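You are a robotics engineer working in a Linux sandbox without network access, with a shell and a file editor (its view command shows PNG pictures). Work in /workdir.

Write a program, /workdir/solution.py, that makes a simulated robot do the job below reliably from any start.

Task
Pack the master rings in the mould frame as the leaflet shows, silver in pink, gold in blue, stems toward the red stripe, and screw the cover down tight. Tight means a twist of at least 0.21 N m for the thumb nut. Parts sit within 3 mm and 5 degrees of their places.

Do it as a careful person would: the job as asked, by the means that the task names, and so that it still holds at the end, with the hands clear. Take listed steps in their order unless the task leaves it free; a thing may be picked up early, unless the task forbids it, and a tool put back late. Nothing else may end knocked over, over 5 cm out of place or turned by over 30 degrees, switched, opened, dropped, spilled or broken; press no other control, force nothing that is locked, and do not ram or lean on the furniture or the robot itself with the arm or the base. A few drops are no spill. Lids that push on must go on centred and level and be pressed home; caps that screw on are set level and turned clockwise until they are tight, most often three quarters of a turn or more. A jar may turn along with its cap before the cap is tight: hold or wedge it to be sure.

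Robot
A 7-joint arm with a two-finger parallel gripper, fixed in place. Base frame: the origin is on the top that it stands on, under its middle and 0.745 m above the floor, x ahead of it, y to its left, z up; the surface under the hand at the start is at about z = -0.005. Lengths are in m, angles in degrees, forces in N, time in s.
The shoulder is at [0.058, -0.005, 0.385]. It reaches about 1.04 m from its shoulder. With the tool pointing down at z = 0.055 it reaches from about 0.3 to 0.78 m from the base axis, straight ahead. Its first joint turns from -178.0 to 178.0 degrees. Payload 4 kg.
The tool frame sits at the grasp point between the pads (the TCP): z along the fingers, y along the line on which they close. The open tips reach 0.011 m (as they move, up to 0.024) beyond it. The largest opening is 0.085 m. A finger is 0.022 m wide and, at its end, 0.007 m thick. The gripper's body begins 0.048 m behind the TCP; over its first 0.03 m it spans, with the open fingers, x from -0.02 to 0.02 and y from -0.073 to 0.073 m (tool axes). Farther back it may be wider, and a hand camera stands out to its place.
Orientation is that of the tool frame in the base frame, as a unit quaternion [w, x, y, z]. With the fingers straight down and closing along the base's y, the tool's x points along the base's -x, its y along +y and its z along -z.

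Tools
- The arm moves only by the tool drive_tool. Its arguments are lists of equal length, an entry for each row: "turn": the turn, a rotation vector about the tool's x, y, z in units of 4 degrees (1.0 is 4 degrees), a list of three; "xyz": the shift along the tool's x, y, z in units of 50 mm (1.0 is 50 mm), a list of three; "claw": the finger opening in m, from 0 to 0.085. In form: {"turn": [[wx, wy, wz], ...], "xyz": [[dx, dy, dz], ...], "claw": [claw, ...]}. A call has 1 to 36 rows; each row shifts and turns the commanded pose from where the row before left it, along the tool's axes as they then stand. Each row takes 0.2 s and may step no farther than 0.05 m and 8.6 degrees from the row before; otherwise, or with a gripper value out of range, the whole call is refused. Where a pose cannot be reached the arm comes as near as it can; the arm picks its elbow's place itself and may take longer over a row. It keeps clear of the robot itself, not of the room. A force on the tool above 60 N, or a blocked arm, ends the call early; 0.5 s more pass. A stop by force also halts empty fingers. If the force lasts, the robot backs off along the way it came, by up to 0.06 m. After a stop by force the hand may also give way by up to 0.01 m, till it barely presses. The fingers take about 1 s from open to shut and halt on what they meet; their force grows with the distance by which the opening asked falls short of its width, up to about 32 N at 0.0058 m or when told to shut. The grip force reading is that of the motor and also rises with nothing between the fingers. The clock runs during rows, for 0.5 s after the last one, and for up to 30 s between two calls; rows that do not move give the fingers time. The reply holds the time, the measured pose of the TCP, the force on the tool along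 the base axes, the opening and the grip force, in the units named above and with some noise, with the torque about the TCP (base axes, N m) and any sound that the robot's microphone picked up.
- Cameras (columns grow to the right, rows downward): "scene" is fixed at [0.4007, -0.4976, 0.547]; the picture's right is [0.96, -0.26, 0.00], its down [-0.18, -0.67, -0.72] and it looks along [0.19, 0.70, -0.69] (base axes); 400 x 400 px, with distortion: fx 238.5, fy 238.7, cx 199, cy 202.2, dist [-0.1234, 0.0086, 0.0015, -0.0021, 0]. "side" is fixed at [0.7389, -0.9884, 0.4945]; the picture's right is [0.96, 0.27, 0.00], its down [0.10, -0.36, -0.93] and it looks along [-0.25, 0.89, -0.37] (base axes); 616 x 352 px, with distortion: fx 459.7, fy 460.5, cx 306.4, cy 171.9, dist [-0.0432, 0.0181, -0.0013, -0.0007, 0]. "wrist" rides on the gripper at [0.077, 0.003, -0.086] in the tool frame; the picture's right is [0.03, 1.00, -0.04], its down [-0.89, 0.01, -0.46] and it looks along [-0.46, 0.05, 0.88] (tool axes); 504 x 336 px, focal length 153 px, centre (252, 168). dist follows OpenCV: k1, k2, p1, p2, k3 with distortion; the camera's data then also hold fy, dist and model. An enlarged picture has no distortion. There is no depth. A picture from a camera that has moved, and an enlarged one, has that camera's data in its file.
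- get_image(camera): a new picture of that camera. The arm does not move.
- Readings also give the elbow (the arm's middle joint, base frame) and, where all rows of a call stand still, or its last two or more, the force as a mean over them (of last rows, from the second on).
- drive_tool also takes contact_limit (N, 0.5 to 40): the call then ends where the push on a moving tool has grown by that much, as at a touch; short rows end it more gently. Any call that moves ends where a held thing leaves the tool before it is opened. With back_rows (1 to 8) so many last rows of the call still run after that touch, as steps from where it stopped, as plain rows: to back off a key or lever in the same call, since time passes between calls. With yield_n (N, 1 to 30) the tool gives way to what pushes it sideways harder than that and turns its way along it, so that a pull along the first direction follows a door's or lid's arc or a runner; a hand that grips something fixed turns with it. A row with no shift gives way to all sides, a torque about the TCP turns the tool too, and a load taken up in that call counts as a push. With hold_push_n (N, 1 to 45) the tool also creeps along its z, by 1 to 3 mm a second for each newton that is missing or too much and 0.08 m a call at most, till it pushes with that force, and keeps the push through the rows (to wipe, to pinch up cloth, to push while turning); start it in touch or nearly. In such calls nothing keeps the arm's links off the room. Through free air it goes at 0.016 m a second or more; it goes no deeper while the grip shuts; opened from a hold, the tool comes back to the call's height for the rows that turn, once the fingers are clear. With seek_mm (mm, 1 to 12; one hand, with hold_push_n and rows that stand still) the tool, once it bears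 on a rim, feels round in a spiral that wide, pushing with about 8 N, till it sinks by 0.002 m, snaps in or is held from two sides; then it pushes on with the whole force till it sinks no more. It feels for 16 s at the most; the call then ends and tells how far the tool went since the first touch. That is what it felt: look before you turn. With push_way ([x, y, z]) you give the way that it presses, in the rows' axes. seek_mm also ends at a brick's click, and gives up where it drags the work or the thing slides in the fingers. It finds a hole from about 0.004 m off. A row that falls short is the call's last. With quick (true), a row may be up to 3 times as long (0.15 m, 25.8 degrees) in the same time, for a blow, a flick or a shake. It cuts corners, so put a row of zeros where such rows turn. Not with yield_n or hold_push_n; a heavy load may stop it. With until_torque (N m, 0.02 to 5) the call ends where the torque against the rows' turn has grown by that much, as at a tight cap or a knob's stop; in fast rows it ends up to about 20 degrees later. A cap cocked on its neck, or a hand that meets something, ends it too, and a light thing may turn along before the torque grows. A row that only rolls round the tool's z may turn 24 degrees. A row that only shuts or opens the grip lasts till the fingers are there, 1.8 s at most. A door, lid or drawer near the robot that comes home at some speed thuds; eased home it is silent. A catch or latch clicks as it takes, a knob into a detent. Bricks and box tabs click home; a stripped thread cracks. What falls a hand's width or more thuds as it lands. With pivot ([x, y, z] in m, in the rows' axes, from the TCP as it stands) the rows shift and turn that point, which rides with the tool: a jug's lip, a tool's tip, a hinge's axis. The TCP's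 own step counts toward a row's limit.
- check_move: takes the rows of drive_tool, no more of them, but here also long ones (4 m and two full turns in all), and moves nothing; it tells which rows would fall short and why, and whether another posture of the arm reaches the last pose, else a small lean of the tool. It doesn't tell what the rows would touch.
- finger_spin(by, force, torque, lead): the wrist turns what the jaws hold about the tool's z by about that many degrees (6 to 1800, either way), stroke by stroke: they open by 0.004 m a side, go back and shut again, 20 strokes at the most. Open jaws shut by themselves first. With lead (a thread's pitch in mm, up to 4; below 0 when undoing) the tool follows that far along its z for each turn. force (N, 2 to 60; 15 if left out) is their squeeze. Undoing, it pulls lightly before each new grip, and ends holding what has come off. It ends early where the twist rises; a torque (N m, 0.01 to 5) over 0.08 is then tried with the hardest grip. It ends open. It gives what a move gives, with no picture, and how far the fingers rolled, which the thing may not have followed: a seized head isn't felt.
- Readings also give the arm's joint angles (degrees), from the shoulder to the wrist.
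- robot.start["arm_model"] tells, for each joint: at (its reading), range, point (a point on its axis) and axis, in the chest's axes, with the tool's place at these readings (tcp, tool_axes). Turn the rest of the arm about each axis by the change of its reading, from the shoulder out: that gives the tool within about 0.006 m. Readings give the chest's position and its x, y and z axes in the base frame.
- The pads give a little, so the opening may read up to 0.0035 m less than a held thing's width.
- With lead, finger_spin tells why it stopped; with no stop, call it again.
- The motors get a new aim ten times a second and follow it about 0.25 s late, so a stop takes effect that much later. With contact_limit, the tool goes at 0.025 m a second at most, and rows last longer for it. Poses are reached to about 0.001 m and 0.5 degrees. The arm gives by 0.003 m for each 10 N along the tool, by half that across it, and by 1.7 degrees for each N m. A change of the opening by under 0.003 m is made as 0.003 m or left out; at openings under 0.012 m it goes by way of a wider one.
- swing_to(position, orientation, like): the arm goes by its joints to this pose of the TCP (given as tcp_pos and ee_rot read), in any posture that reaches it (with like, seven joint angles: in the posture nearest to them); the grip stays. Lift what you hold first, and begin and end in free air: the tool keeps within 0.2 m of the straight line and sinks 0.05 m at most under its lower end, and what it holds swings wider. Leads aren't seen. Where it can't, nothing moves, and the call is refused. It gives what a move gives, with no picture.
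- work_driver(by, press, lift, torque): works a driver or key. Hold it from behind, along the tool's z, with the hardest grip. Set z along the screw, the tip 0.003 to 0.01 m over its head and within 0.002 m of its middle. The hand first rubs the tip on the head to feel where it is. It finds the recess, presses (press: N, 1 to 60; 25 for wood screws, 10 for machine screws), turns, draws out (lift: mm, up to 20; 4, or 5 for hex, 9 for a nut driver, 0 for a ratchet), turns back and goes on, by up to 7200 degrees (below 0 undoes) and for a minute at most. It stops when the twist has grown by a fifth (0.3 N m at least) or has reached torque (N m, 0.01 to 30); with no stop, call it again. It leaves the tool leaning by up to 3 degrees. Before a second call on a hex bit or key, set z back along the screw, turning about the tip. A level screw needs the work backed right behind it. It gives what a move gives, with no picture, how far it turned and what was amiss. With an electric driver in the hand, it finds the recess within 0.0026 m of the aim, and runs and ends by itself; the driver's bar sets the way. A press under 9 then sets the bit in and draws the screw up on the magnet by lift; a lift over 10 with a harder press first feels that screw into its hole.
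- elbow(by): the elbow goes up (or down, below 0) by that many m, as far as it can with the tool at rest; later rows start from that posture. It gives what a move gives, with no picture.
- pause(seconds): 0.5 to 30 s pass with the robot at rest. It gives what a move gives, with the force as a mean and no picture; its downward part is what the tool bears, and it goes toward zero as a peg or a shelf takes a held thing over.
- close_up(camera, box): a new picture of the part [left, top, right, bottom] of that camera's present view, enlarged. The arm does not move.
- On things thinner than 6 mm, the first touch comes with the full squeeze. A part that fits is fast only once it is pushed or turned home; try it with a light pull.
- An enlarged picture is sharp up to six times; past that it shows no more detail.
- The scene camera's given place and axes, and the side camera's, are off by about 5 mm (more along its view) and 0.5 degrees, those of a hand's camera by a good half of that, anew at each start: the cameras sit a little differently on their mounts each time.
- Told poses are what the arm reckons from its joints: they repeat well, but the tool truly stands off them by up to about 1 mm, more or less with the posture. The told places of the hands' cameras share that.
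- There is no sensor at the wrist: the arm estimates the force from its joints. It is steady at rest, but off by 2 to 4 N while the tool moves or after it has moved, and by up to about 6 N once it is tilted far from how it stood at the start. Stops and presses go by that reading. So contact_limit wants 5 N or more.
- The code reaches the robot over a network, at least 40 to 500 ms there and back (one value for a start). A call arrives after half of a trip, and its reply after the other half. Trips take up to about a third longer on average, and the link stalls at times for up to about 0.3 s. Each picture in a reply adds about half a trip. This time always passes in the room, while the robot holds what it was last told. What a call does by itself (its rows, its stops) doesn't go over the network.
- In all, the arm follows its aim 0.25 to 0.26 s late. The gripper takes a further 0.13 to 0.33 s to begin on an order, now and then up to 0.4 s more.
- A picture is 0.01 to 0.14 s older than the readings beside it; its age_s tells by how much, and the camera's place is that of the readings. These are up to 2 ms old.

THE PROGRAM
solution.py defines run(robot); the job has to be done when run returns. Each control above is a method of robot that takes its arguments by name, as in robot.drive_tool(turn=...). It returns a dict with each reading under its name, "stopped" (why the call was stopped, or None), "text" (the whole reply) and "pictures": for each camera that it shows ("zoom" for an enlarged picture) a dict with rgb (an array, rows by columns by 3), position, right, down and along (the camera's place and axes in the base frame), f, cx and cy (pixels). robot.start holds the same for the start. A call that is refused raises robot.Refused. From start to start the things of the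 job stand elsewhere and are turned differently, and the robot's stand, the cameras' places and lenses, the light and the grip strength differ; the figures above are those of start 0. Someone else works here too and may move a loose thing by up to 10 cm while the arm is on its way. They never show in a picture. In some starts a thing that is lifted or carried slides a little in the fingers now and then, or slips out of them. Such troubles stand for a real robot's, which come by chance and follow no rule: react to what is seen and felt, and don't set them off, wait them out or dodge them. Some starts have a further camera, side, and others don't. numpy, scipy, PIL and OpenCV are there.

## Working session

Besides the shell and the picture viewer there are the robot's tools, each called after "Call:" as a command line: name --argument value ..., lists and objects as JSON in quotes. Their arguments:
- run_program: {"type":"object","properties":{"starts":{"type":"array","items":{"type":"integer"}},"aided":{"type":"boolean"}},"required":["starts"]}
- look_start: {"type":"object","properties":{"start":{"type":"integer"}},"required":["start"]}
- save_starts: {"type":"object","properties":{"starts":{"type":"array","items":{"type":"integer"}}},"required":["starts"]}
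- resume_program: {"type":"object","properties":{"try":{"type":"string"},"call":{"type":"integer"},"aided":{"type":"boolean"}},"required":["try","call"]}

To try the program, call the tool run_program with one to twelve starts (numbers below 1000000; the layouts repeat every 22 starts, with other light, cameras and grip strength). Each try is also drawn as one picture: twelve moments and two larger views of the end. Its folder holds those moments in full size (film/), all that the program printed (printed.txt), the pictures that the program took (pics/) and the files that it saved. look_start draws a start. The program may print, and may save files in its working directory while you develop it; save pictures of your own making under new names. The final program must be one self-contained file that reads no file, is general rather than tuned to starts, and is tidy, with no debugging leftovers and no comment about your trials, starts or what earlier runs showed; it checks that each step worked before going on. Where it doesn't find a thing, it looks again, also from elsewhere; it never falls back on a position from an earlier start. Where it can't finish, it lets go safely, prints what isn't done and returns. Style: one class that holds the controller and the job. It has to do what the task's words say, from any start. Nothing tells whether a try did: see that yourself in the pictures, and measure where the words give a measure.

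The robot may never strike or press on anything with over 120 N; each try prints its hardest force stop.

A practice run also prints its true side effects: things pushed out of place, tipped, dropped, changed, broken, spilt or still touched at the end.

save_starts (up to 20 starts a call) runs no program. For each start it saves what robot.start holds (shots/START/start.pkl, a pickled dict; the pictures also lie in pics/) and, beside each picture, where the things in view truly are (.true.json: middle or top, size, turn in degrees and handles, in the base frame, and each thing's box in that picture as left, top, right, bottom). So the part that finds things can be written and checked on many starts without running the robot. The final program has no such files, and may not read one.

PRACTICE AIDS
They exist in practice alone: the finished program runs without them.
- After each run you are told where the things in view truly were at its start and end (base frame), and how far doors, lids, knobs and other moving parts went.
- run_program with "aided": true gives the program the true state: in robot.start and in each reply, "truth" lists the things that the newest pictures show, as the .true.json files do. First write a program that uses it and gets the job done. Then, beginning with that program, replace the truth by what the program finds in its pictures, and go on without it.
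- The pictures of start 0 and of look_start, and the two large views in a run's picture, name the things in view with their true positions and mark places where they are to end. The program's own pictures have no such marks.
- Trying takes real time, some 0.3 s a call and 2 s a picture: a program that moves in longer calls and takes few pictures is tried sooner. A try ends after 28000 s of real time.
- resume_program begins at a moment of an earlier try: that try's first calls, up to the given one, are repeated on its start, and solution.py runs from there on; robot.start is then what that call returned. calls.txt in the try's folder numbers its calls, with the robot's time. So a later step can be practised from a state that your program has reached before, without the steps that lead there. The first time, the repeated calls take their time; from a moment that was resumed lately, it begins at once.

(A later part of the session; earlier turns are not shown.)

```bash
cd /workdir; sed -n 120,145p src/10_shapes.py; sed -n 1,82p src/20_vision.py; cat src/30_motion.py src/40_paths.py
```

```text
    def hand_spans(cls, gap):
        """The hand as boxes in the tool frame; the first eight are the fingers' ends."""
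        y, tip = gap / 2, cls.tip(gap)
        finger = [((-0.011, y, tip - 0.038), (0.011, y + 0.0075, tip)),
                  ((-0.007, y + 0.007, tip - 0.007), (0.007, y + 0.0098, tip - 0.003)),
                  ((-0.007, y + 0.007, tip - 0.04), (0.007, y + 0.014, tip - 0.0065)),
                  ((-0.007, y + 0.014, tip - 0.04), (0.007, y + 0.021, tip - 0.018)),
                  ((-0.02, y * 0.6, tip - 0.065), (0.02, y + 0.03, tip - 0.039))]
        spans = [np.multiply(span, (1, s, 1)) for span in finger for s in (1, -1)]
        reach = 0.062 + y / 4
        return spans + [((-0.02, -reach, -0.095), (0.02, reach, tip - 0.06)),
                        ((-0.04, -0.04, -0.15), (0.04, 0.04, -0.07)),
                        ((-0.068, -0.025, -0.13), (-0.04, 0.025, -0.08)),
                        ((-0.045, -0.045, -0.34), (0.045, 0.045, -0.15)),
                        ((0.04, -0.048, -0.175), (0.085, 0.048, -0.13)),
                        ((0.04, -0.028, -0.13), (0.1, 0.028, -0.075))]

    def scenery(self, without=()):
        """The boxes of the stand and of every known thing that is not in the hand."""
        boxes = [self.box(np.eye(4), *span) for span in STAND] + self.rests
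        for part in self.parts:
            if part is not self.held and not any(part is other for other in without):
                boxes += self.boxes(part.kind, part.pose)
        return boxes

    # -------------------------------------------------------------- vision

    @staticmethod
    def camera_pose(picture):
        pose = np.eye(4)
        axes = np.column_stack([picture["right"], picture["down"], picture["along"]])
        pose[:3, :3] = Rotation.from_matrix(axes).as_matrix()
        pose[:3, 3] = picture["position"]
        return pose

    def develop(self, picture):
        """Turns a picture of the wrist camera into a view to measure in."""
        rgb = np.ascontiguousarray(picture["rgb"], np.uint8)
        tone = np.sqrt(cv2.GaussianBlur(rgb.astype(np.float32), (0, 0), 0.8) + 4.0)
        noise = np.median(norm(tone[:, 2:] - tone[:, :-2], axis=2)) / 2
        return SimpleNamespace(rgb=rgb, tone=tone, noise=max(noise, 0.04), f=picture["f"],
                               centre=np.array([picture["cx"], picture["cy"]]) - 0.5,
                               size=np.array(rgb.shape[1::-1]), gap=self.gap,
                               told=self.camera_pose(picture))

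    def look(self, points=None):
        """A new view, enlarged as far as it still holds these points."""
        if points is None:
            return self.develop(self.robot.get_image(camera="wrist")["pictures"]["wrist"])
        size = self.lens.size
        pixels = np.clip(self.project(self.foresee(self.tool), points), 0, size)
        low, high = pixels.min(axis=0), pixels.max(axis=0)
        half = size / 2 * max(((high - low) / size).max(), 1 / 6)
        middle = np.clip((low + high) / 2, half, size - half)
        box = [int(round(side)) for side in np.r_[middle - half, middle + half]]
        return self.develop(self.robot.close_up(camera="wrist", box=box)["pictures"]["zoom"])

    def foresee(self, tool):
        """What the camera would cover with the tool at a pose."""
        return SimpleNamespace(**{**vars(self.lens), "told": tool @ self.mount, "gap": self.gap})

    def around(self, centre, radius):
        return self.circle(*centre, 2 * radius, 16)[:, :3]

    def eye(self, view):
        return view.told @ self.correction

    def tool_in(self, view):
        return view.told @ inv(self.mount)

    def project(self, view, points, eye=None):
        local = self.apply(inv(self.eye(view) if eye is None else eye), points)
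        return local[..., :2] / np.maximum(local[..., 2:], 1e-3) * view.f + view.centre

    def homography(self, view, corner, height, pitch):
        """Maps the cells of a level grid to a view's pixels."""
        grid = np.array([[pitch, 0, corner[0]], [0, pitch, corner[1]], [0, 0, height], [0, 0, 1]])
        lens = np.array([[view.f, 0, view.centre[0]], [0, view.f, view.centre[1]], [0, 0, 1]])
        return lens @ inv(self.eye(view))[:3] @ grid

    def blockers(self, view, part=None):
        """The boxes that may stand between the camera and a part."""
        tool = self.tool_in(view)
        boxes = [self.box(tool, *span) for span in self.hand_spans(view.gap)[:12]]
        if self.held is not None and self.held is not part:
            boxes += self.boxes(self.held.kind, tool @ self.grip)
        return boxes + self.scenery([part, *self.every("bed")])

    def visible(self, view, points, boxes):
        pixels = self.project(view, points)
        seen = np.all((pixels > 3) & (pixels < view.size - 4), axis=1)
        eye = self.eye(view)[:3, 3]
        end = 1 - 2 * MM / norm(points - eye, axis=1)
        for inverse, half in boxes:
            start = self.apply(inverse, eye)
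            ray = self.apply(inverse, points) - start + 1e-12
            near = (-np.sign(ray) * (half + 0.7 * MM) - start) / ray
            far = (np.sign(ray) * (half + 0.7 * MM) - start) / ray
            seen &= np.maximum(near.max(axis=1), 0) >= np.minimum(far.min(axis=1), end)
        return seen

    @staticmethod
    def sample(image, pixels):
        pixels = pixels.astype(np.float32)
        return cv2.remap(image, pixels[..., 0], pixels[..., 1], cv2.INTER_LINEAR,
                         borderMode=cv2.BORDER_REPLICATE)

    # -------------------------------------------------------------- motion

    def note(self, reply):
        """Takes in the readings of a reply, and returns why the call stopped, if it did."""
        self.tool = self.shift(*reply["tcp_pos"])
        self.tool[:3, :3] = Rotation.from_quat(np.roll(reply["ee_rot"], -1)).as_matrix()
        self.joints = np.array(reply["joint angles"])
        self.gap = reply["finger_gap"]
        self.reply = reply
        if self.held and (self.gap < max(self.width / 2, self.width - 9 * MM) or not self.squeezing()):
            part, self.held, self.claw = self.held, None, max(NARROW, self.width + 5 * MM)
            part.pose, part.fallen = self.tool @ self.grip, True
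            raise self.Trouble(f"the {part.kind} slipped out of the fingers")
        return reply["stopped"]

    def squeezing(self):
        return self.reply["finger_force"] > 1

    def chain(self, joints):
        """The tool's pose, and the joints' points and axes, at these joint angles."""
        pose, points, axes = np.eye(4), [], []
        for point, axis, angle in zip(self.arm.points, self.arm.axes, joints - self.arm.at):
            points.append(self.apply(pose, point))
            axes.append(pose[:3, :3] @ axis)
            hinge = self.turn(axis, angle)
            hinge[:3, 3] = point - hinge[:3, :3] @ point
            pose = pose @ hinge
        return pose @ self.arm.tool, np.array(points), np.array(axes)

    @staticmethod
    def wrist(tool):
        """The way from the shoulder to the wrist."""
        return tool[:3, 3] - WRIST * tool[:3, 2] - SHOULDER

    def posture(self, tool):
        """Joint angles that reach a pose with the elbow up and off the mast, or None."""
        wrist = self.wrist(tool)
        span = norm(wrist)
        if not NEAREST < span < FARTHEST:
            return None
        bend = np.arccos((span ** 2 - UPPER_ARM ** 2 - FOREARM ** 2) / (2 * UPPER_ARM * FOREARM))
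        lean = np.arccos(wrist[2] / span) - np.arcsin(FOREARM * np.sin(bend) / span)
        heading, lean, bend = self.bearing(wrist), np.degrees(lean), np.degrees(bend)
        hand = self.turn(Y, -lean - bend) @ self.turn(Z, -heading) @ tool
        flex, side = np.degrees(np.arccos(np.clip(hand[2, 2], -1, 1))), self.bearing(hand[:, 2])
        if abs(side) > 90:
            flex, side = -flex, self.wrap(side + 180)
        side *= min(1, abs(flex) / 30) ** 2
        roll = self.bearing((-hand[0, 0] - hand[1, 1], hand[0, 1] - hand[1, 0]))
        return self.reach(tool, np.array([heading, lean, 0, bend, -side, flex, self.wrap(side - roll)]))

    def reach(self, tool, joints, fenced=True):
        """The joint angles for a pose that lie near to the given ones, or None."""
        ease = np.array([1, 1, 0.4, 1, 1, 1, 1])
        for iteration in range(30):
            pose, points, axes = self.chain(joints)
            way, limit = min(ELBOW_FENCE, key=lambda fence: fence[1] - points[3] @ fence[0])
            error = np.r_[tool[:3, 3] - pose[:3, 3],
                          WRIST * cv2.Rodrigues(tool[:3, :3] @ pose[:3, :3].T)[0].ravel(),
                          fenced * max(0, limit - iteration * MM - points[3] @ way)]
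            if norm(error[:6]) < 0.3 * MM and error[6] < 5 * MM:
                return joints
            elbow = np.cross(axes, points[3] - points) @ way * (np.arange(7) < 3) * (error[6] > 0)
            slopes = np.column_stack([np.cross(axes, pose[:3, 3] - points), WRIST * axes, elbow]).T * ease
            step = ease * np.degrees(
                slopes.T @ np.linalg.solve(slopes @ slopes.T + 1e-5 * np.eye(7), error))
            joints = np.clip(joints + step / max(1, np.abs(step).max() / 20), *self.arm.limits)
        return None

    def blend(self, start, end, share):
        rotation = self.rotation_vector(inv(start) @ end)
        return self.shift(*(end - start)[:3, 3] * share) @ start @ self.turn(rotation, share)

    def between(self, start, end, step=0.03, degrees=6.0):
        """The poses after start on the straight way to end."""
        distance, angle = self.difference(start, end)
        count = int(max(distance / step, angle / degrees)) + 1
        return [self.blend(start, end, (index + 1) / count) for index in range(count)]

    def follow(self, poses, **options):
        """Drives through the poses, a row each. Returns why it stopped early, if it did."""
        limits = np.multiply((0.045, 8.4), 3 if options.get("quick") else 1)
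        poses = [pose for step in zip([self.tool] + poses, poses) for pose in self.between(*step, *limits)]
        for first in range(0, len(poses), 36):
            batch = poses[first:first + 36]
            steps = [inv(a) @ b for a, b in zip([self.tool] + batch, batch)]
            stopped = self.note(self.robot.drive_tool(
                turn=[(self.rotation_vector(step) / 4).tolist() for step in steps],
                xyz=[(step[:3, 3] / 0.05).tolist() for step in steps],
                claw=[self.claw] * len(steps), **options))
            if stopped:
                return stopped
        return None

    def move(self, pose, step=0.03, **options):
        return self.follow(self.between(self.tool, pose, step), **options)

    def lift(self, height):
        self.move(self.above(self.tool, height), 8 * MM)

    def feel(self, pose, step=1.5 * MM, force=7):
        """Moves slowly, and tells whether something was touched on the way."""
        return bool(self.move(pose, step, contact_limit=force))

    def settle(self, pose, tolerance=0.2 * MM):
        """Reaches a pose exactly, unless something is in the way.

        The joints stick in small moves, so each correction repeats the same run-up.
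        """
        tips, aim = self.shift(0, 0, self.tip(self.gap)), pose
        aside = self.shift(*self.turn(Z, self.bearing(self.wrist(pose)) + 45)[:3, 0] * 4 * MM)
        for attempt in range(10):
            over = self.above(aim, 5 * MM)
            detour = aside @ over @ self.turn(Z, 1.5)
            self.follow(self.between(self.tool, detour) + [detour, over, aim])
            miss = inv(self.tool @ tips) @ pose @ tips
            error = max(norm(miss[:3, 3] * (1, 1, 0.4)),
                        norm(self.rotation_vector(miss) * (0.3, 0.3, 1)) * MM)
            if error < tolerance * (1 + attempt / 10) or self.reply["ft_force"][2] > 8:
                return
            aim = self.blend(self.tool, pose, 0.6)

    def set_claw(self, opening):
        self.claw = float(np.clip(opening, 0, OPEN))
        self.follow([self.tool] * 2)

    def swing(self, joints):
        """Goes to a posture by the joints, in short stretches."""
        start = self.joints
        count = int(np.abs((joints - start) * (1, 1, 1, 1, 0.6, 1, 0.25)).max() / 40) + 1
        for via in np.linspace(start, joints, count + 1)[1:]:
            pose = self.chain(via)[0]
            orientation = np.roll(Rotation.from_matrix(pose[:3, :3]).as_quat(), 1)
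            try:
                stopped = self.note(self.robot.swing_to(
                    position=pose[:3, 3].tolist(), orientation=orientation.tolist(),
                    like=via.tolist()))
            except self.robot.Refused:
                stopped = self.move(pose)
            if stopped:
                return stopped
        return self.rest()

    def rest(self):
        """Lets the arm come to a standstill."""
        return self.note(self.robot.pause(seconds=0.5))

    # --------------------------------------------------------------- paths

    @staticmethod
    def cheapest(options, extra, limit=np.inf):
        """Of (cost, option) pairs, the option whose cost and extra cost add up to the least."""
        chosen = None
        for cost, option in sorted(options, key=lambda pair: pair[0]):
            if cost >= limit:
                break
            cost += extra(option)
            if cost < limit:
                limit, chosen = cost, option
        return chosen

    @staticmethod
    def shell(low, high, pitch):
        """Points all over the faces of a box."""
        ticks = [np.linspace(a, b, int(abs(b - a) / pitch) + 2) for a, b in zip(low, high)]
        points = np.stack(np.meshgrid(*ticks), axis=-1).reshape(-1, 3)
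        return points[np.any((points == low) | (points == high), axis=1)]

    def skin(self, gap):
        """Points on the hand in the tool frame, and the margin that each needs."""
        key = round(gap, 3)
        if key not in self.skins:
            spans = self.hand_spans(key)
            ends = np.vstack([self.shell(*span, 6 * MM) for span in spans[:8]] + [
                self.shell((*low[:2], high[2]), high, 2.5 * MM) for low, high in spans[:2]])
            body = np.vstack([self.shell(*span, 20 * MM) for span in spans[8:]])
            self.skins[key] = np.vstack([ends, body]), np.repeat([0, 4 * MM], [len(ends), len(body)])
        return self.skins[key]

    def load(self):
        """Points on the held part in the tool frame."""
        boxes = self.boxes(self.held.kind, self.grip) if self.held else []
        return np.vstack([np.zeros((0, 3))] + [
            self.apply(inv(inverse), self.shell(-half, half, 12 * MM))
            for inverse, half in boxes])

    def distances(self, points, boxes):
        """How far each point is from the nearest box, as far as that is little."""
        least = np.full(len(points), np.inf)
        for inverse, half in boxes:
            beyond = np.abs(self.apply(inverse, points)) - half
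            least = np.minimum(least, np.maximum(np.maximum(*beyond.T[:2]), beyond[:, 2]))
        return least

    def room(self, points):
        """How far each point is from the tall things in the room."""
        return ndimage.map_coordinates(self.field, ((points - CORNER) / CELL - 0.5).T, order=1,
                                       mode="nearest")

    def risk(self, tool, gap, boxes, load=(), margin=3 * MM):
        """A cost for coming near things: 0 when well clear, and 10 at a touch."""
        points, margins = self.skin(gap)
        points = self.apply(tool, np.vstack([points, *load]))
        margins = np.pad(margins, (0, len(points) - len(margins)))
        near = (np.minimum(self.distances(points, boxes), points[:, 2] - self.table) - margins).min()
        far = self.room(points).min() - margin
        closeness = np.clip(1 - near / margin, 0, 2)
        return 10 * (closeness ** 2 * max(1, closeness) + 2 * max(0, 1 - far / 0.04) ** 3)

    def strain(self, tool):
        """A cost for a posture near the arm's limits, near tall things, or near one that failed."""
        joints = self.posture(tool)
        if joints is None:
            return np.inf
        span = norm(self.wrist(tool))
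        forearm = np.linspace(*self.chain(joints)[1][[3, 5]], 12)
        failures = sum(np.less(self.difference(tool, goal), (0.1, 25)).all() for goal in self.unreached)
        flex, roll = np.abs(joints[5:])
        return (max(0, span - 0.7, 0.28 - span) / 0.015 + max(0, flex - 100, -joints[1]) / 5
                + max(0, roll - 135) / 10 + max(0, roll - 160) / 3 + 8 * failures
                + 10 * max(0, 2 - self.room(forearm).min() / 0.05) ** 2)

    def way_up(self, pose, height, boxes, load):
        """Waypoints from a pose to where the hand and its load are this high over the table."""
        lowest = self.apply(pose, np.vstack([self.skin(self.gap)[0], load]))[:, 2].min()
        options = []
        for distance, heading in [(0, 0), *itertools.product((0.04, 0.08, 0.12), range(0, 360, 30))]:
            aside = self.shift(*self.turn(Z, heading)[:3, 0] * distance) @ pose
            top = self.above(aside, max(0, self.table + height - lowest))
            wrist = self.wrist(top)
            reach = np.sqrt(max(0.09, (FARTHEST - 2 * MM) ** 2 - wrist[2] ** 2))
            top[:2, 3] -= wrist[:2] * max(0, 1 - reach / norm(wrist[:2]))
            options.append((100 * distance, (aside, top)))

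        def danger(way):
            if any(self.posture(stop) is None for stop in way if not np.allclose(stop, pose)):
                return np.inf
            return sum(self.risk(tool, self.gap, boxes, [load], 8 * MM)
                       for tool in self.between(pose, way[0], 0.02) + self.between(*way, 0.02))

        return self.cheapest(options, danger)

    def travel(self, goal):
        if not self.try_travel(goal):
            raise self.Trouble("there is no clear way")

    def try_travel(self, goal):
        """Goes to a pose in free air by the lowest clear way. Tells whether there was one."""
        boxes, load = self.scenery(), self.load()

        def danger(tools):
            return max(self.risk(tool, self.gap, boxes, [load], 8 * MM) for tool in tools)

        allowed = danger([self.tool, goal]) + 0.2
        distance, angle = self.difference(self.tool, goal)
        straight = self.between(self.tool, goal, 0.015)
        if (distance < 0.25 and angle < 12 and danger(straight) < allowed
                and all(np.isfinite(self.strain(tool)) for tool in straight)):
            self.arrive(goal, self.move(goal))
            return True
        routes = []
        for height in np.arange(0.075, 0.45, 0.04):
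            out, back = (self.way_up(pose, height, boxes, load) for pose in (self.tool, goal))
            if out is None or back is None:
                continue
            start, end = self.reach(out[1], self.joints, False), self.posture(back[1])
            if end is None:
                continue
            start = self.joints if start is None else start
            arms = [self.chain(joints) for joints in np.linspace(start, end, 50)]
            forearms = np.vstack([np.linspace(*points[[3, 5]], 12) for _, points, _ in arms])
            cost = danger([arm[0] for arm in arms]) + max(0, 0.1 - self.room(forearms).min()) * 100
            routes.append((cost, out, end, back))
            if cost < 0.05:
                break
        if not routes or min(route[0] for route in routes) > allowed + 2:
            return False
        _, out, end, back = min(routes, key=lambda route: route[0])
        self.arrive(goal, self.follow(self.between(self.tool, out[0]) + self.between(*out))
                    or self.swing(end)
                    or self.follow(self.between(self.tool, back[0]) + self.between(back[0], goal)))
        return True

    def arrive(self, goal, stopped):
        distance, angle = self.difference(self.tool, goal)
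        if stopped or distance > 8 * MM or angle > 3:
            self.unreached.append(goal)
            raise self.Trouble(f"the hand did not arrive ({stopped or 'it fell short'})")
```

```bash
cd /workdir; cat src/50_survey.py src/60_finding.py
```

```text
    # -------------------------------------------------------------- survey

    def rise(self):
        """Takes the hand straight up and in, over whatever may stand on the table."""
        up = self.above(self.tool, max(0, 0.44 - self.tool[2, 3]))
        wrist = self.wrist(up) * (1, 1, 0)
        near = self.shift(*wrist * (0.37 / norm(wrist) - 1)) @ up
        self.follow(self.between(self.tool, up) + self.between(up, near))
        self.lookout(self.bearing(wrist), 0.42, 0.56, 0, 0)

    def lookout(self, heading, radius, height, tilt, roll):
        """Takes the camera to a point of an arc high above the table."""
        pose = (self.shift(*self.polar(heading, radius, height)) @ self.attitude(heading, tilt, roll)
                @ self.shift(*-self.mount[:3, 3]))
        joints = self.posture(pose)
        self.arrive(pose, self.move(pose) if joints is None else self.swing(joints))

    def polar(self, heading, radius, height):
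        return SHOULDER * (1, 1, 0) + self.apply(self.turn(Z, heading), (radius, 0, height))

    def sweep(self, headings, tilt, distance, roll=0):
        """Looks from the arc over a band of the table. Returns wide and enlarged views."""
        wide, close = [], []
        for index, heading in enumerate(headings):
            self.lookout(heading, *((0.48, 0.56), (0.45, 0.53))[index % 2], tilt, roll)
            wide.append(self.look())
            for toward in (heading, 1.45 * heading) if abs(heading) > 45 else (heading,):
                close.append(self.look(self.around(self.polar(toward, distance, 0), 0.22)))
        return wide, close

    def surface_points(self, views, tilt):
        """For each view, the points in space on which its neighbours agree."""
        lens, (width, height) = views[0], views[0].size
        pixels = np.dstack(np.meshgrid(np.arange(width), np.arange(height))).reshape(-1, 2)
        rays = np.column_stack([(pixels - lens.centre) / lens.f, np.ones(len(pixels))])
        free = self.visible(lens, self.apply(self.eye(lens), 0.2 * rays), self.blockers(lens))
        free = ndimage.binary_erosion(free.reshape(height, width), iterations=5)
        matrix = np.array([[lens.f, 0, lens.centre[0]], [0, lens.f, lens.centre[1]], [0, 0, 1]])
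        greys = [view.tone.mean(axis=2) for view in views]
        details = [(grey - cv2.GaussianBlur(grey, (0, 0), 3)) * free for grey in greys]
        nearness = np.arange(0.9, 4.5, 0.035)
        for index, (view, detail) in enumerate(zip(views, details)):
            eye = self.eye(view)
            normal = self.attitude(self.bearing(eye[:3, 3] - SHOULDER), tilt, 0)[:3, 2] @ eye[:3, :3]
            power = cv2.blur(detail ** 2, (7, 7)) + np.float32(0.6 * view.noise) ** 2
            scores = np.zeros((len(nearness), height, width), np.float32)
            for other in sorted(range(len(views)), key=lambda other: abs(other - index))[1:5]:
                step = inv(self.eye(views[other])) @ eye
                for score, near in zip(scores, nearness):
                    mapping = step[:3, :3] + np.outer(step[:3, 3], normal) * near
                    seen = cv2.warpPerspective(
                        details[other], matrix @ mapping @ inv(matrix), (width, height),
                        flags=cv2.INTER_LINEAR | cv2.WARP_INVERSE_MAP)
                    score += np.maximum(0, 2 * cv2.blur(seen * detail, (7, 7))
                                        / (power + cv2.blur(seen ** 2, (7, 7)))) ** 2
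            best, top = scores.argmax(axis=0), scores.max(axis=0)
            for level, score in enumerate(scores):
                score[np.abs(best - level) < 7] = 0
            slope = np.hypot(*np.gradient(greys[index]))
            sure = ((top > 1.4) & (scores.max(axis=0) < 0.7 * top)
                    & (slope > 0.6 * ndimage.maximum_filter(slope, 11))
                    & (slope > view.noise)).ravel()
            depths = 1 / (nearness[best.ravel()[sure]] * (rays[sure] @ normal))
            yield self.apply(eye, rays[sure] * depths[:, None])

    def relief(self, sweeps):
        """The height of what the sweeps show over each cell of the grid, or -1 for nothing."""
        votes, hit = np.zeros(CELLS, np.uint8), np.zeros(CELLS, bool)
        bounds = np.column_stack([CORNER, CORNER + CELL * np.array(CELLS)])
        for points in itertools.chain(*(self.surface_points(*sweep) for sweep in sweeps)):
            counts = np.histogramdd(points, CELLS, bounds)[0]
            hit |= counts > 0
            votes += ndimage.uniform_filter(counts, 3) * 27 > 2.5
        levels = CORNER[2] + CELL * (np.arange(CELLS[2]) + 0.5)
        return np.where(hit & (votes > 1), levels, -1.0).max(axis=2)

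    @staticmethod
    def grid():
        """The middles of the cells of the room's plan."""
        return CORNER[:2] + CELL * (np.moveaxis(np.indices(CELLS[:2]), 0, -1) + 0.5)

    def footprint(self, boxes):
        """How far each cell of the room's plan lies outside the boxes, seen from above."""
        least = np.full(CELLS[:2], np.inf)
        for inverse, half in boxes:
            level = np.full(CELLS[:2], inv(inverse)[2, 3])
            beyond = np.abs(self.apply(inverse, np.dstack([self.grid(), level]))) - half
            least = np.minimum(least, norm(np.maximum(beyond, 0), axis=2))
        return least

    def map_room(self, height):
        """Works out the distance to all that is over this high and is not the job's own."""
        stand, *_ = boxes = self.scenery()
        own = (self.footprint(boxes) < 0.025) & (self.heights < self.table + 0.075)
        self.heights[own | (self.footprint([stand]) < 0.05)] = -1
        seen = self.heights > -1
        outline = cv2.convexHull(np.argwhere(seen.T).astype(np.int32))
        inside = cv2.fillConvexPoly(seen.astype(np.uint8), outline, 1)
        nearest = tuple(ndimage.distance_transform_edt(~seen, return_indices=True)[1])
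        # A bare wall shows no depth: expect one behind the outermost raised things.
        wall = ((inside == 0) & (ndimage.maximum_filter(self.heights, 7)[nearest] > 0.03)
                & (norm(self.grid() - SHOULDER[:2], axis=2) > 0.57))
        tall = np.where(self.heights > self.table + height, self.heights, -1)
        tall = np.where(wall, 1.0, ndimage.grey_closing(tall, 3))
        levels = CORNER[2] + CELL * np.arange(CELLS[2])
        self.field = ndimage.distance_transform_edt(tall[..., None] < levels, CELL)

    def survey(self, roll):
        """Looks over the whole table. Returns the wide views by sweeps, and enlarged views."""
        self.rise()
        near, near_close = self.sweep(np.linspace(68, -65, 10), 0, 0.33, roll)
        far, far_close = self.sweep(np.linspace(-65, 68, 14), 36, 0.73, roll)
        return [(near, 0), (far, 36)], near_close + far_close

    def level(self, kind):
        """The height at which the top of a waiting part is expected."""
        return self.table + RAISED.get(kind, SIZE[kind][2]) * self.unit

    def candidates(self, kind, views, height):
        """The poses at which views seem to show a kind of part, the likeliest first."""
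        hits = []
        for view in views:
            middle = np.linalg.solve(self.homography(view, (0, 0), height, 1), [*view.size / 2, 1])
            hits += self.detect(view, kind, np.r_[middle[:2] / middle[2], height], 0.3, most=4)
        groups = []
        for score, pose in sorted(hits, key=lambda hit: -hit[0]):
            if score < 0.5 or self.room(pose[None, :3, 3])[0] < 0.008:
                continue
            for scores, first in groups:
                if self.difference(first, pose)[0] < 0.015 + 0.2 * self.extent(kind):
                    scores.append(score)
                    break
            else:
                groups.append(([score], pose))
        groups.sort(key=lambda group: -np.dot((group[0] + [0.4, 0.4])[:3], (2, 1, 1)))
        return [pose for _, pose in groups if norm(pose[:2, 3] - SHOULDER[:2]) < 1.0]

    # ------------------------------------------------------------- finding

    def vantage(self, part, attitudes, unlike, distance=0.2, spread=0.42):
        """A tool pose from which a part is seen well, and differently than from other poses."""
        target, boxes, load = part.pose[:3, 3], self.scenery(), self.load()
        if attitudes is None:
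            attitudes = [self.attitude(self.bearing(target - SHOULDER), tilt, roll)
                         for tilt in (-15, 0, 15, 30, 45, 60) for roll in range(-135, 136, 45)]
        others = [target - (tool @ self.mount)[:3, 3] for tool in unlike]
        rays = itertools.product((0.1, -0.2, -0.45), (0, 0.45, -0.45), (1,))
        options = []
        for attitude, ray, times in itertools.product(attitudes, rays, (1, 1.3, 1.7, 2.2)):
            sight, tool = attitude[:3, :3] @ ray / norm(ray), attitude.copy()
            tool[:3, 3] = target - sight * distance * times - attitude[:3, :3] @ self.mount[:3, 3]
            apart = [norm(sight - other / norm(other)) for other in others]
            options.append((2 * times + 8 * (1 + sight[2]) + self.difference(self.tool, tool)[1] / 150
                            + 20 * max(0, spread - min(apart, default=spread)), tool))

        def drawbacks(tool):
            strain = self.strain(tool)
            if np.isinf(strain):
                return strain
            view = self.foresee(tool)
            eye = self.eye(view)[:3, 3]
            model = np.vstack(self.edges(part.kind, self.apply(inv(part.pose), eye) / self.unit))
            seen = self.visible(view, self.apply(part.pose, model[:, :3] * self.unit),
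                                self.blockers(view, part))
            screened = self.room(np.linspace(eye, target, 30)[:-3]).min() < 0.015
            low = max(0, self.table + 0.1 - tool[2, 3])
            return (strain + 8 * (1 - seen.mean()) + 5 * screened + 500 * low
                    + 3 * self.risk(tool, self.gap, boxes, [load], 20 * MM))

        return self.cheapest(options, drawbacks, 30)

    def face(self, part, attitudes=None, unlike=(), **wishes):
        """Goes to a vantage on a part. Tells whether one could be reached."""
        for _ in range(3):
            tool = self.vantage(part, attitudes, unlike, **wishes)
            if tool is None or self.try_travel(tool):
                return tool is not None
            unlike = [*unlike, tool]
        return False

    def sight(self, part, radius):
        """Looks for a part within radius of its pose. Returns a view and a pose, or None."""
        centre, kind = part.pose[:3, 3], part.kind
        view = self.look(self.around(centre, radius + self.extent(kind)))

        def fitted(pose, freedom, reaches, bonus):
            pose = self.fit([(view, pose)], kind, freedom, part, reaches)
            return self.likeness(view, kind, pose, part) + bonus, pose

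        def ranked():
            return sorted(hits, key=lambda hit: -hit[0])

        if kind == "lying pin":
            hits = self.detect(view, kind, centre, radius, part, most=5)
            return next(((view, self.nearest_turn(kind, self.landed(view, pose, part), part.pose))
                         for score, pose in hits if score > 0.6), None)
        hits = [fitted(part.pose, (3, 3, part.seat is None, 0, 0, 3), (6, 4, 3, 2), 0.03)]
        if hits[0][0] < 0.9:
            hits += self.detect(view, kind, centre, radius, part, most=5)
        if ranked()[0][0] < 0.9 and part.fallen:
            for (_, pose), (x, y) in itertools.product(hits[:4], LEANS):
                hits.append(fitted(pose @ self.motion((0, 0, 0, x, y, 0)), (9,) * 6,
                                   (12, 8, 6, 4, 3, 2), -0.1))
        for score, pose in ranked():
            colour = self.rubber_colour(*self.tint(view, kind, pose)) if kind in RUBBER else part.colour
            if score > 0.6 and part.colour in (None, colour) and not self.taken(part, view, pose):
                part.colour = colour
                return view, self.nearest_turn(kind, pose, part.pose)
        return None

    def landed(self, view, pose, part):
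        """Moves a part along its line of sight to where it rests on something."""
        eye, height = self.eye(view)[:3, 3], SIZE[part.kind][2] * self.unit
        levels = self.table + height + np.linspace(0.03, 0, 61)
        tops = eye + np.outer((levels - eye[2]) / (pose[2, 3] - eye[2]), pose[:3, 3] - eye)
        borne = self.distances(tops - height * Z, self.scenery([part])) < 0
        return self.shift(*next(iter(tops[borne]), tops[-1]) - pose[:3, 3]) @ pose

    def turns(self, kind, pose):
        """The poses in which a part has the same outline."""
        step = 15 if kind in ROUND else 360 if kind in KEYED else 180
        return [pose @ self.turn(Z, yaw) for yaw in range(0, 360, step)]

    def nearest_turn(self, kind, pose, other):
        return min(self.turns(kind, pose), key=lambda turn: self.difference(turn, other)[1])

    def off_sight(self, view, pose, part):
        """How far a part is from the line of sight to a pose."""
        eye = self.eye(view)[:3, 3]
        ray = (pose[:3, 3] - eye) / norm(pose[:3, 3] - eye)
        return norm(np.cross(part.pose[:3, 3] - eye, ray))

    def taken(self, part, view, pose):
        """Whether what a view shows at a pose is a known twin of the part."""
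        return any(other is not part and self.off_sight(view, pose, other) < 0.012
                   for other in self.every("pad" if part.kind == "upturned bed" else part.kind))

    def relocate(self, part, pose):
        """Notes a part's new pose; the parts of the mould go along with each other."""
        part.pose = pose
        for other in self.parts:
            if other.seat is not None and part.seat is not None:
                other.pose = pose @ inv(part.seat) @ other.seat

    def measure(self, part, sightings):
        """Works out a part's pose from several sightings. Tells whether they agree."""
        if part.kind == "lying pin":
            part.pose = sightings[-1][1]
            return self.off_sight(*sightings[0], part) < 6 * MM
        tilt = 9 * any(pose[2, 2] < 0.9999 for _, pose in sightings)
        freedom = (9, 9, 9 * (part.seat is None), tilt, tilt, 9)
        self.relocate(part, self.fit(sightings, part.kind, freedom, part, reaches=()))
        return all(self.off_sight(*sighting, part) < 1.8 * MM for sighting in sightings)

    def inspect(self, part, radius):
        """Looks at a part from two sides and measures it. Tells whether it is there."""
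        sightings, tools = [], [self.tool]
        while len(sightings) < 2 and len(tools) < 3 + len(sightings):
            if not self.face(part, None, tools, distance=max(0.2, 2 * (radius + self.extent(part.kind)))):
                return False
            tools.append(self.tool)
            sighting = self.sight(part, radius)
            if sighting:
                sightings.append(sighting)
                self.relocate(part, sighting[1])
                radius = 0.02
        if len(sightings) < 2 or not self.measure(part, sightings):
            return False
        if part.kind == "ring":
            part.warmth = np.mean([self.tint(view, "ring", part.pose) @ (1, -1) for view, _ in sightings])
        elif "nut" in part.kind and abs(part.pose[2, 2]) < 0.95:
            part.kind = "tumbled nut"
        elif part.kind == "tumbled nut":
            head = self.apply(part.pose, -Z * HEAD_HEIGHT * self.unit * (part.pose[2, 2] < 0))
            part.kind, part.pose = "nut", self.shift(*head)
            return self.inspect(part, radius)
        elif part.kind in ("nut", "upturned nut") and (part.fallen or not self.lies_on(part, self.base)):
            part.kind = "nut" if self.stands_on_hub(part) else "upturned nut"
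        height = SIZE[part.kind][2] * self.unit * max(0, part.pose[2, 2])
        return -3 * MM < part.pose[2, 3] - height - self.table < 0.06

    def stands_on_hub(self, nut):
        """Whether there is room for the hub under the head of a nut that lies flat."""
        hub = nut.pose[:3, 3] - Z * (SIZE["nut"][2] + HEAD_HEIGHT) / 2 * self.unit
        return hub[2] > self.table and self.distances(hub[None], self.scenery([nut]))[0] > 0

    @staticmethod
    def new_part(kind, pose):
        return SimpleNamespace(kind=kind, pose=pose, origin=pose, seat=None, fallen=False,
                               colour=None, warmth=0.0, misses=[])

    def find_base(self, views):
        """Finds the base, and measures the parts' scale and the camera's mounting on it."""
        for pose in self.candidates("base", views, self.level("base"))[:3]:
            base, sightings = self.new_part("base", pose), []
            heading = self.bearing(pose[:3, 3] - SHOULDER)
            for roll, distance in ((0, 0.42), (-120, 0.24), (-120, 0.18), (-40, 0.18), (-40, 0.3),
                                   (40, 0.18), (40, 0.18), (120, 0.18), (120, 0.24)):
                attitudes = [self.attitude(heading, tilt, roll) for tilt in (0, 10)]
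                lately = [self.tool_in(view) for view, _ in sightings[-3:]]
                if not self.face(base, attitudes, lately, distance=distance, spread=0.8):
                    continue
                view = self.look(self.around(base.pose[:3, 3], 0.125 if sightings else 0.2))
                hits = [hit for rise in (-0.035, 0, 0.035) for hit in self.detect(
                    view, "base", base.pose[:3, 3] + Z * rise * distance, 0.12)]
                score, seeming = max(hits, key=lambda hit: hit[0], default=(0, None))
                if score > 0.6:
                    if norm((seeming - base.pose)[:2, 3]) > 0.025:
                        sightings = []
                    sightings.append((view, seeming))
                    base.pose = self.above(seeming, pose[2, 3] - seeming[2, 3])
            if len(sightings) > 5 and self.calibrate(base, sightings):
                base.seat, self.base = np.eye(4), base
                self.parts.append(base)
                return
            self.unit, self.correction = MM, np.eye(4)
        raise self.Trouble("the base is not to be seen")

    def calibrate(self, base, sightings):
        def agreed():
            return np.median([self.likeness(view, "base", base.pose) for view, _ in sightings]) > 0.6

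        base.pose = self.fit(sightings, "base", (20, 20, 20, 0, 0, 9), calibrate=True)
        if not agreed():
            return False
        sightings = [(view, base.pose) for view, _ in sightings]
        felt = self.above(base.pose, self.probe(base.pose))
        base.pose = self.fit(sightings, "base", (9, 9, 0, 0, 0, 9), pose=felt, calibrate=True)
        self.table = base.pose[2, 3] - SIZE["base"][2] * self.unit
        return agreed()

    def probe(self, pose, home=False):
        """Feels for a face with the shut fingers, and returns its height over pose.

        With home, a face that stands high is pressed and rubbed in circles till it sinks in.
        """
        boxes, options = self.scenery(self.every("ring") + self.every("pad") + self.every("bed")), []
        for yaw, tilt in itertools.product(range(0, 360, 90), range(-20, 21, 4)):
            tool = pose @ self.attitude(yaw, tilt, 0) @ self.shift(0, 0, -self.tip(0))
            tool = self.above(tool, 0.011 * np.sin(np.radians(abs(tilt))))
            options.append((abs(tilt) / 2 + self.difference(self.tool, tool)[1] / 200, tool))
        tool = self.cheapest(options, lambda tool: self.effort(self.above(tool, 4 * MM), 0, boxes, 0.05))
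        if tool is None:
            raise self.Trouble("the mould is out of reach")
        self.travel(self.above(tool, 0.04))
        self.set_claw(0)
        self.feel(self.above(tool, 0.012), 5 * MM, 12)
        heights = [np.inf]
        for attempt in range(5):
            self.feel(self.above(tool, -0.012), 1 * MM, 6)
            self.rest()
            heights.append(self.tool[2, 3] - tool[2, 3])
            if heights[-1] < SEATED if home else abs(heights[-1] - heights[-2]) < 0.5 * MM:
                break
            if home and 0 < attempt < 4:
                self.follow([self.tool] * 3, hold_push_n=12, seek_mm=5)
            self.lift(4 * MM)
        self.lift(0.04)
        return heights[-1] if home else np.mean(heights[-2:])

    def gather(self, kind, poses, radius):
        """Inspects poses until no part of a kind lacks."""
        for pose in poses:
            part = self.new_part(kind, pose)
            free = kind in ROUND or not any(
                self.lies_on(part, other) for other in self.parts if other.kind not in ROUND)
            if len(self.every(kind)) < STOCK[kind] and free and self.inspect(part, radius):
                self.parts.append(part)

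    def lies_on(self, part, other, margin=0.0):
        """Whether a part's middle is within the outline of another."""
        offset = np.abs(self.apply(inv(other.pose), part.pose[:3, 3]))[:2]
        return part is not other and np.all(offset < np.multiply(SIZE[other.kind][:2], self.unit / 2) + margin)

    def every(self, kind):
        return [part for part in self.parts if part.kind.endswith(kind.split()[-1])]

    def search(self, roll):
        """Surveys the table, and inspects what may be the things that still lack."""
        sweeps, views = self.survey(roll)
        if self.base is None:
            self.heights = self.relief(sweeps)
            self.map_room(0.08)
            self.find_base(views)
            self.heights = self.relief(sweeps)
        for kind, count in STOCK.items():
            if kind != "pin" and len(self.every(kind)) < count:
                self.gather(kind, self.candidates(kind, views, self.level(kind))[:count + 3], 0.03)
        for block in self.every("block"):
            middle = self.shift(*block.pose[:2, 3], self.level("pin"))
            self.gather("pin", [middle] * 4, self.extent("block"))
            if len(self.every("pin")) < 2:
                self.parts = [part for part in self.parts if part is not block]

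    def take_stock(self):
        """Finds the base and all the parts, looking again from elsewhere for any that lack."""
        for roll in (0, 25, -25, 0):
            try:
                self.search(roll)
            except self.Trouble:
                self.lift(0.03)
            lacking = [kind for kind, count in STOCK.items() if len(self.every(kind)) < count]
            if not lacking:
                break
        else:
            raise self.Trouble("not found: " + ", ".join(lacking))
        silver, gold = sorted(self.every("ring"), key=lambda ring: ring.warmth)
        silver.colour, gold.colour = "silver", "gold"
        for part in self.every("ring") + self.every("pad"):
            x, y, height = np.divide(SIZE[part.kind], (2, 2, 1)) * self.unit
            self.rests.append(self.box(part.pose, (-x, -y, self.table - part.pose[2, 3]), (x, y, -height)))
        span = (gold.pose - silver.pose)[:2, 3]
        if norm(span) < 0.08:
            plate = self.shift(*silver.pose[:2, 3] + span / 2, self.table) @ self.turn(Z, self.bearing(span))
            self.rests.append(self.box(plate, *np.multiply(RING_REST, self.unit)))
        self.map_room(0.03)
```

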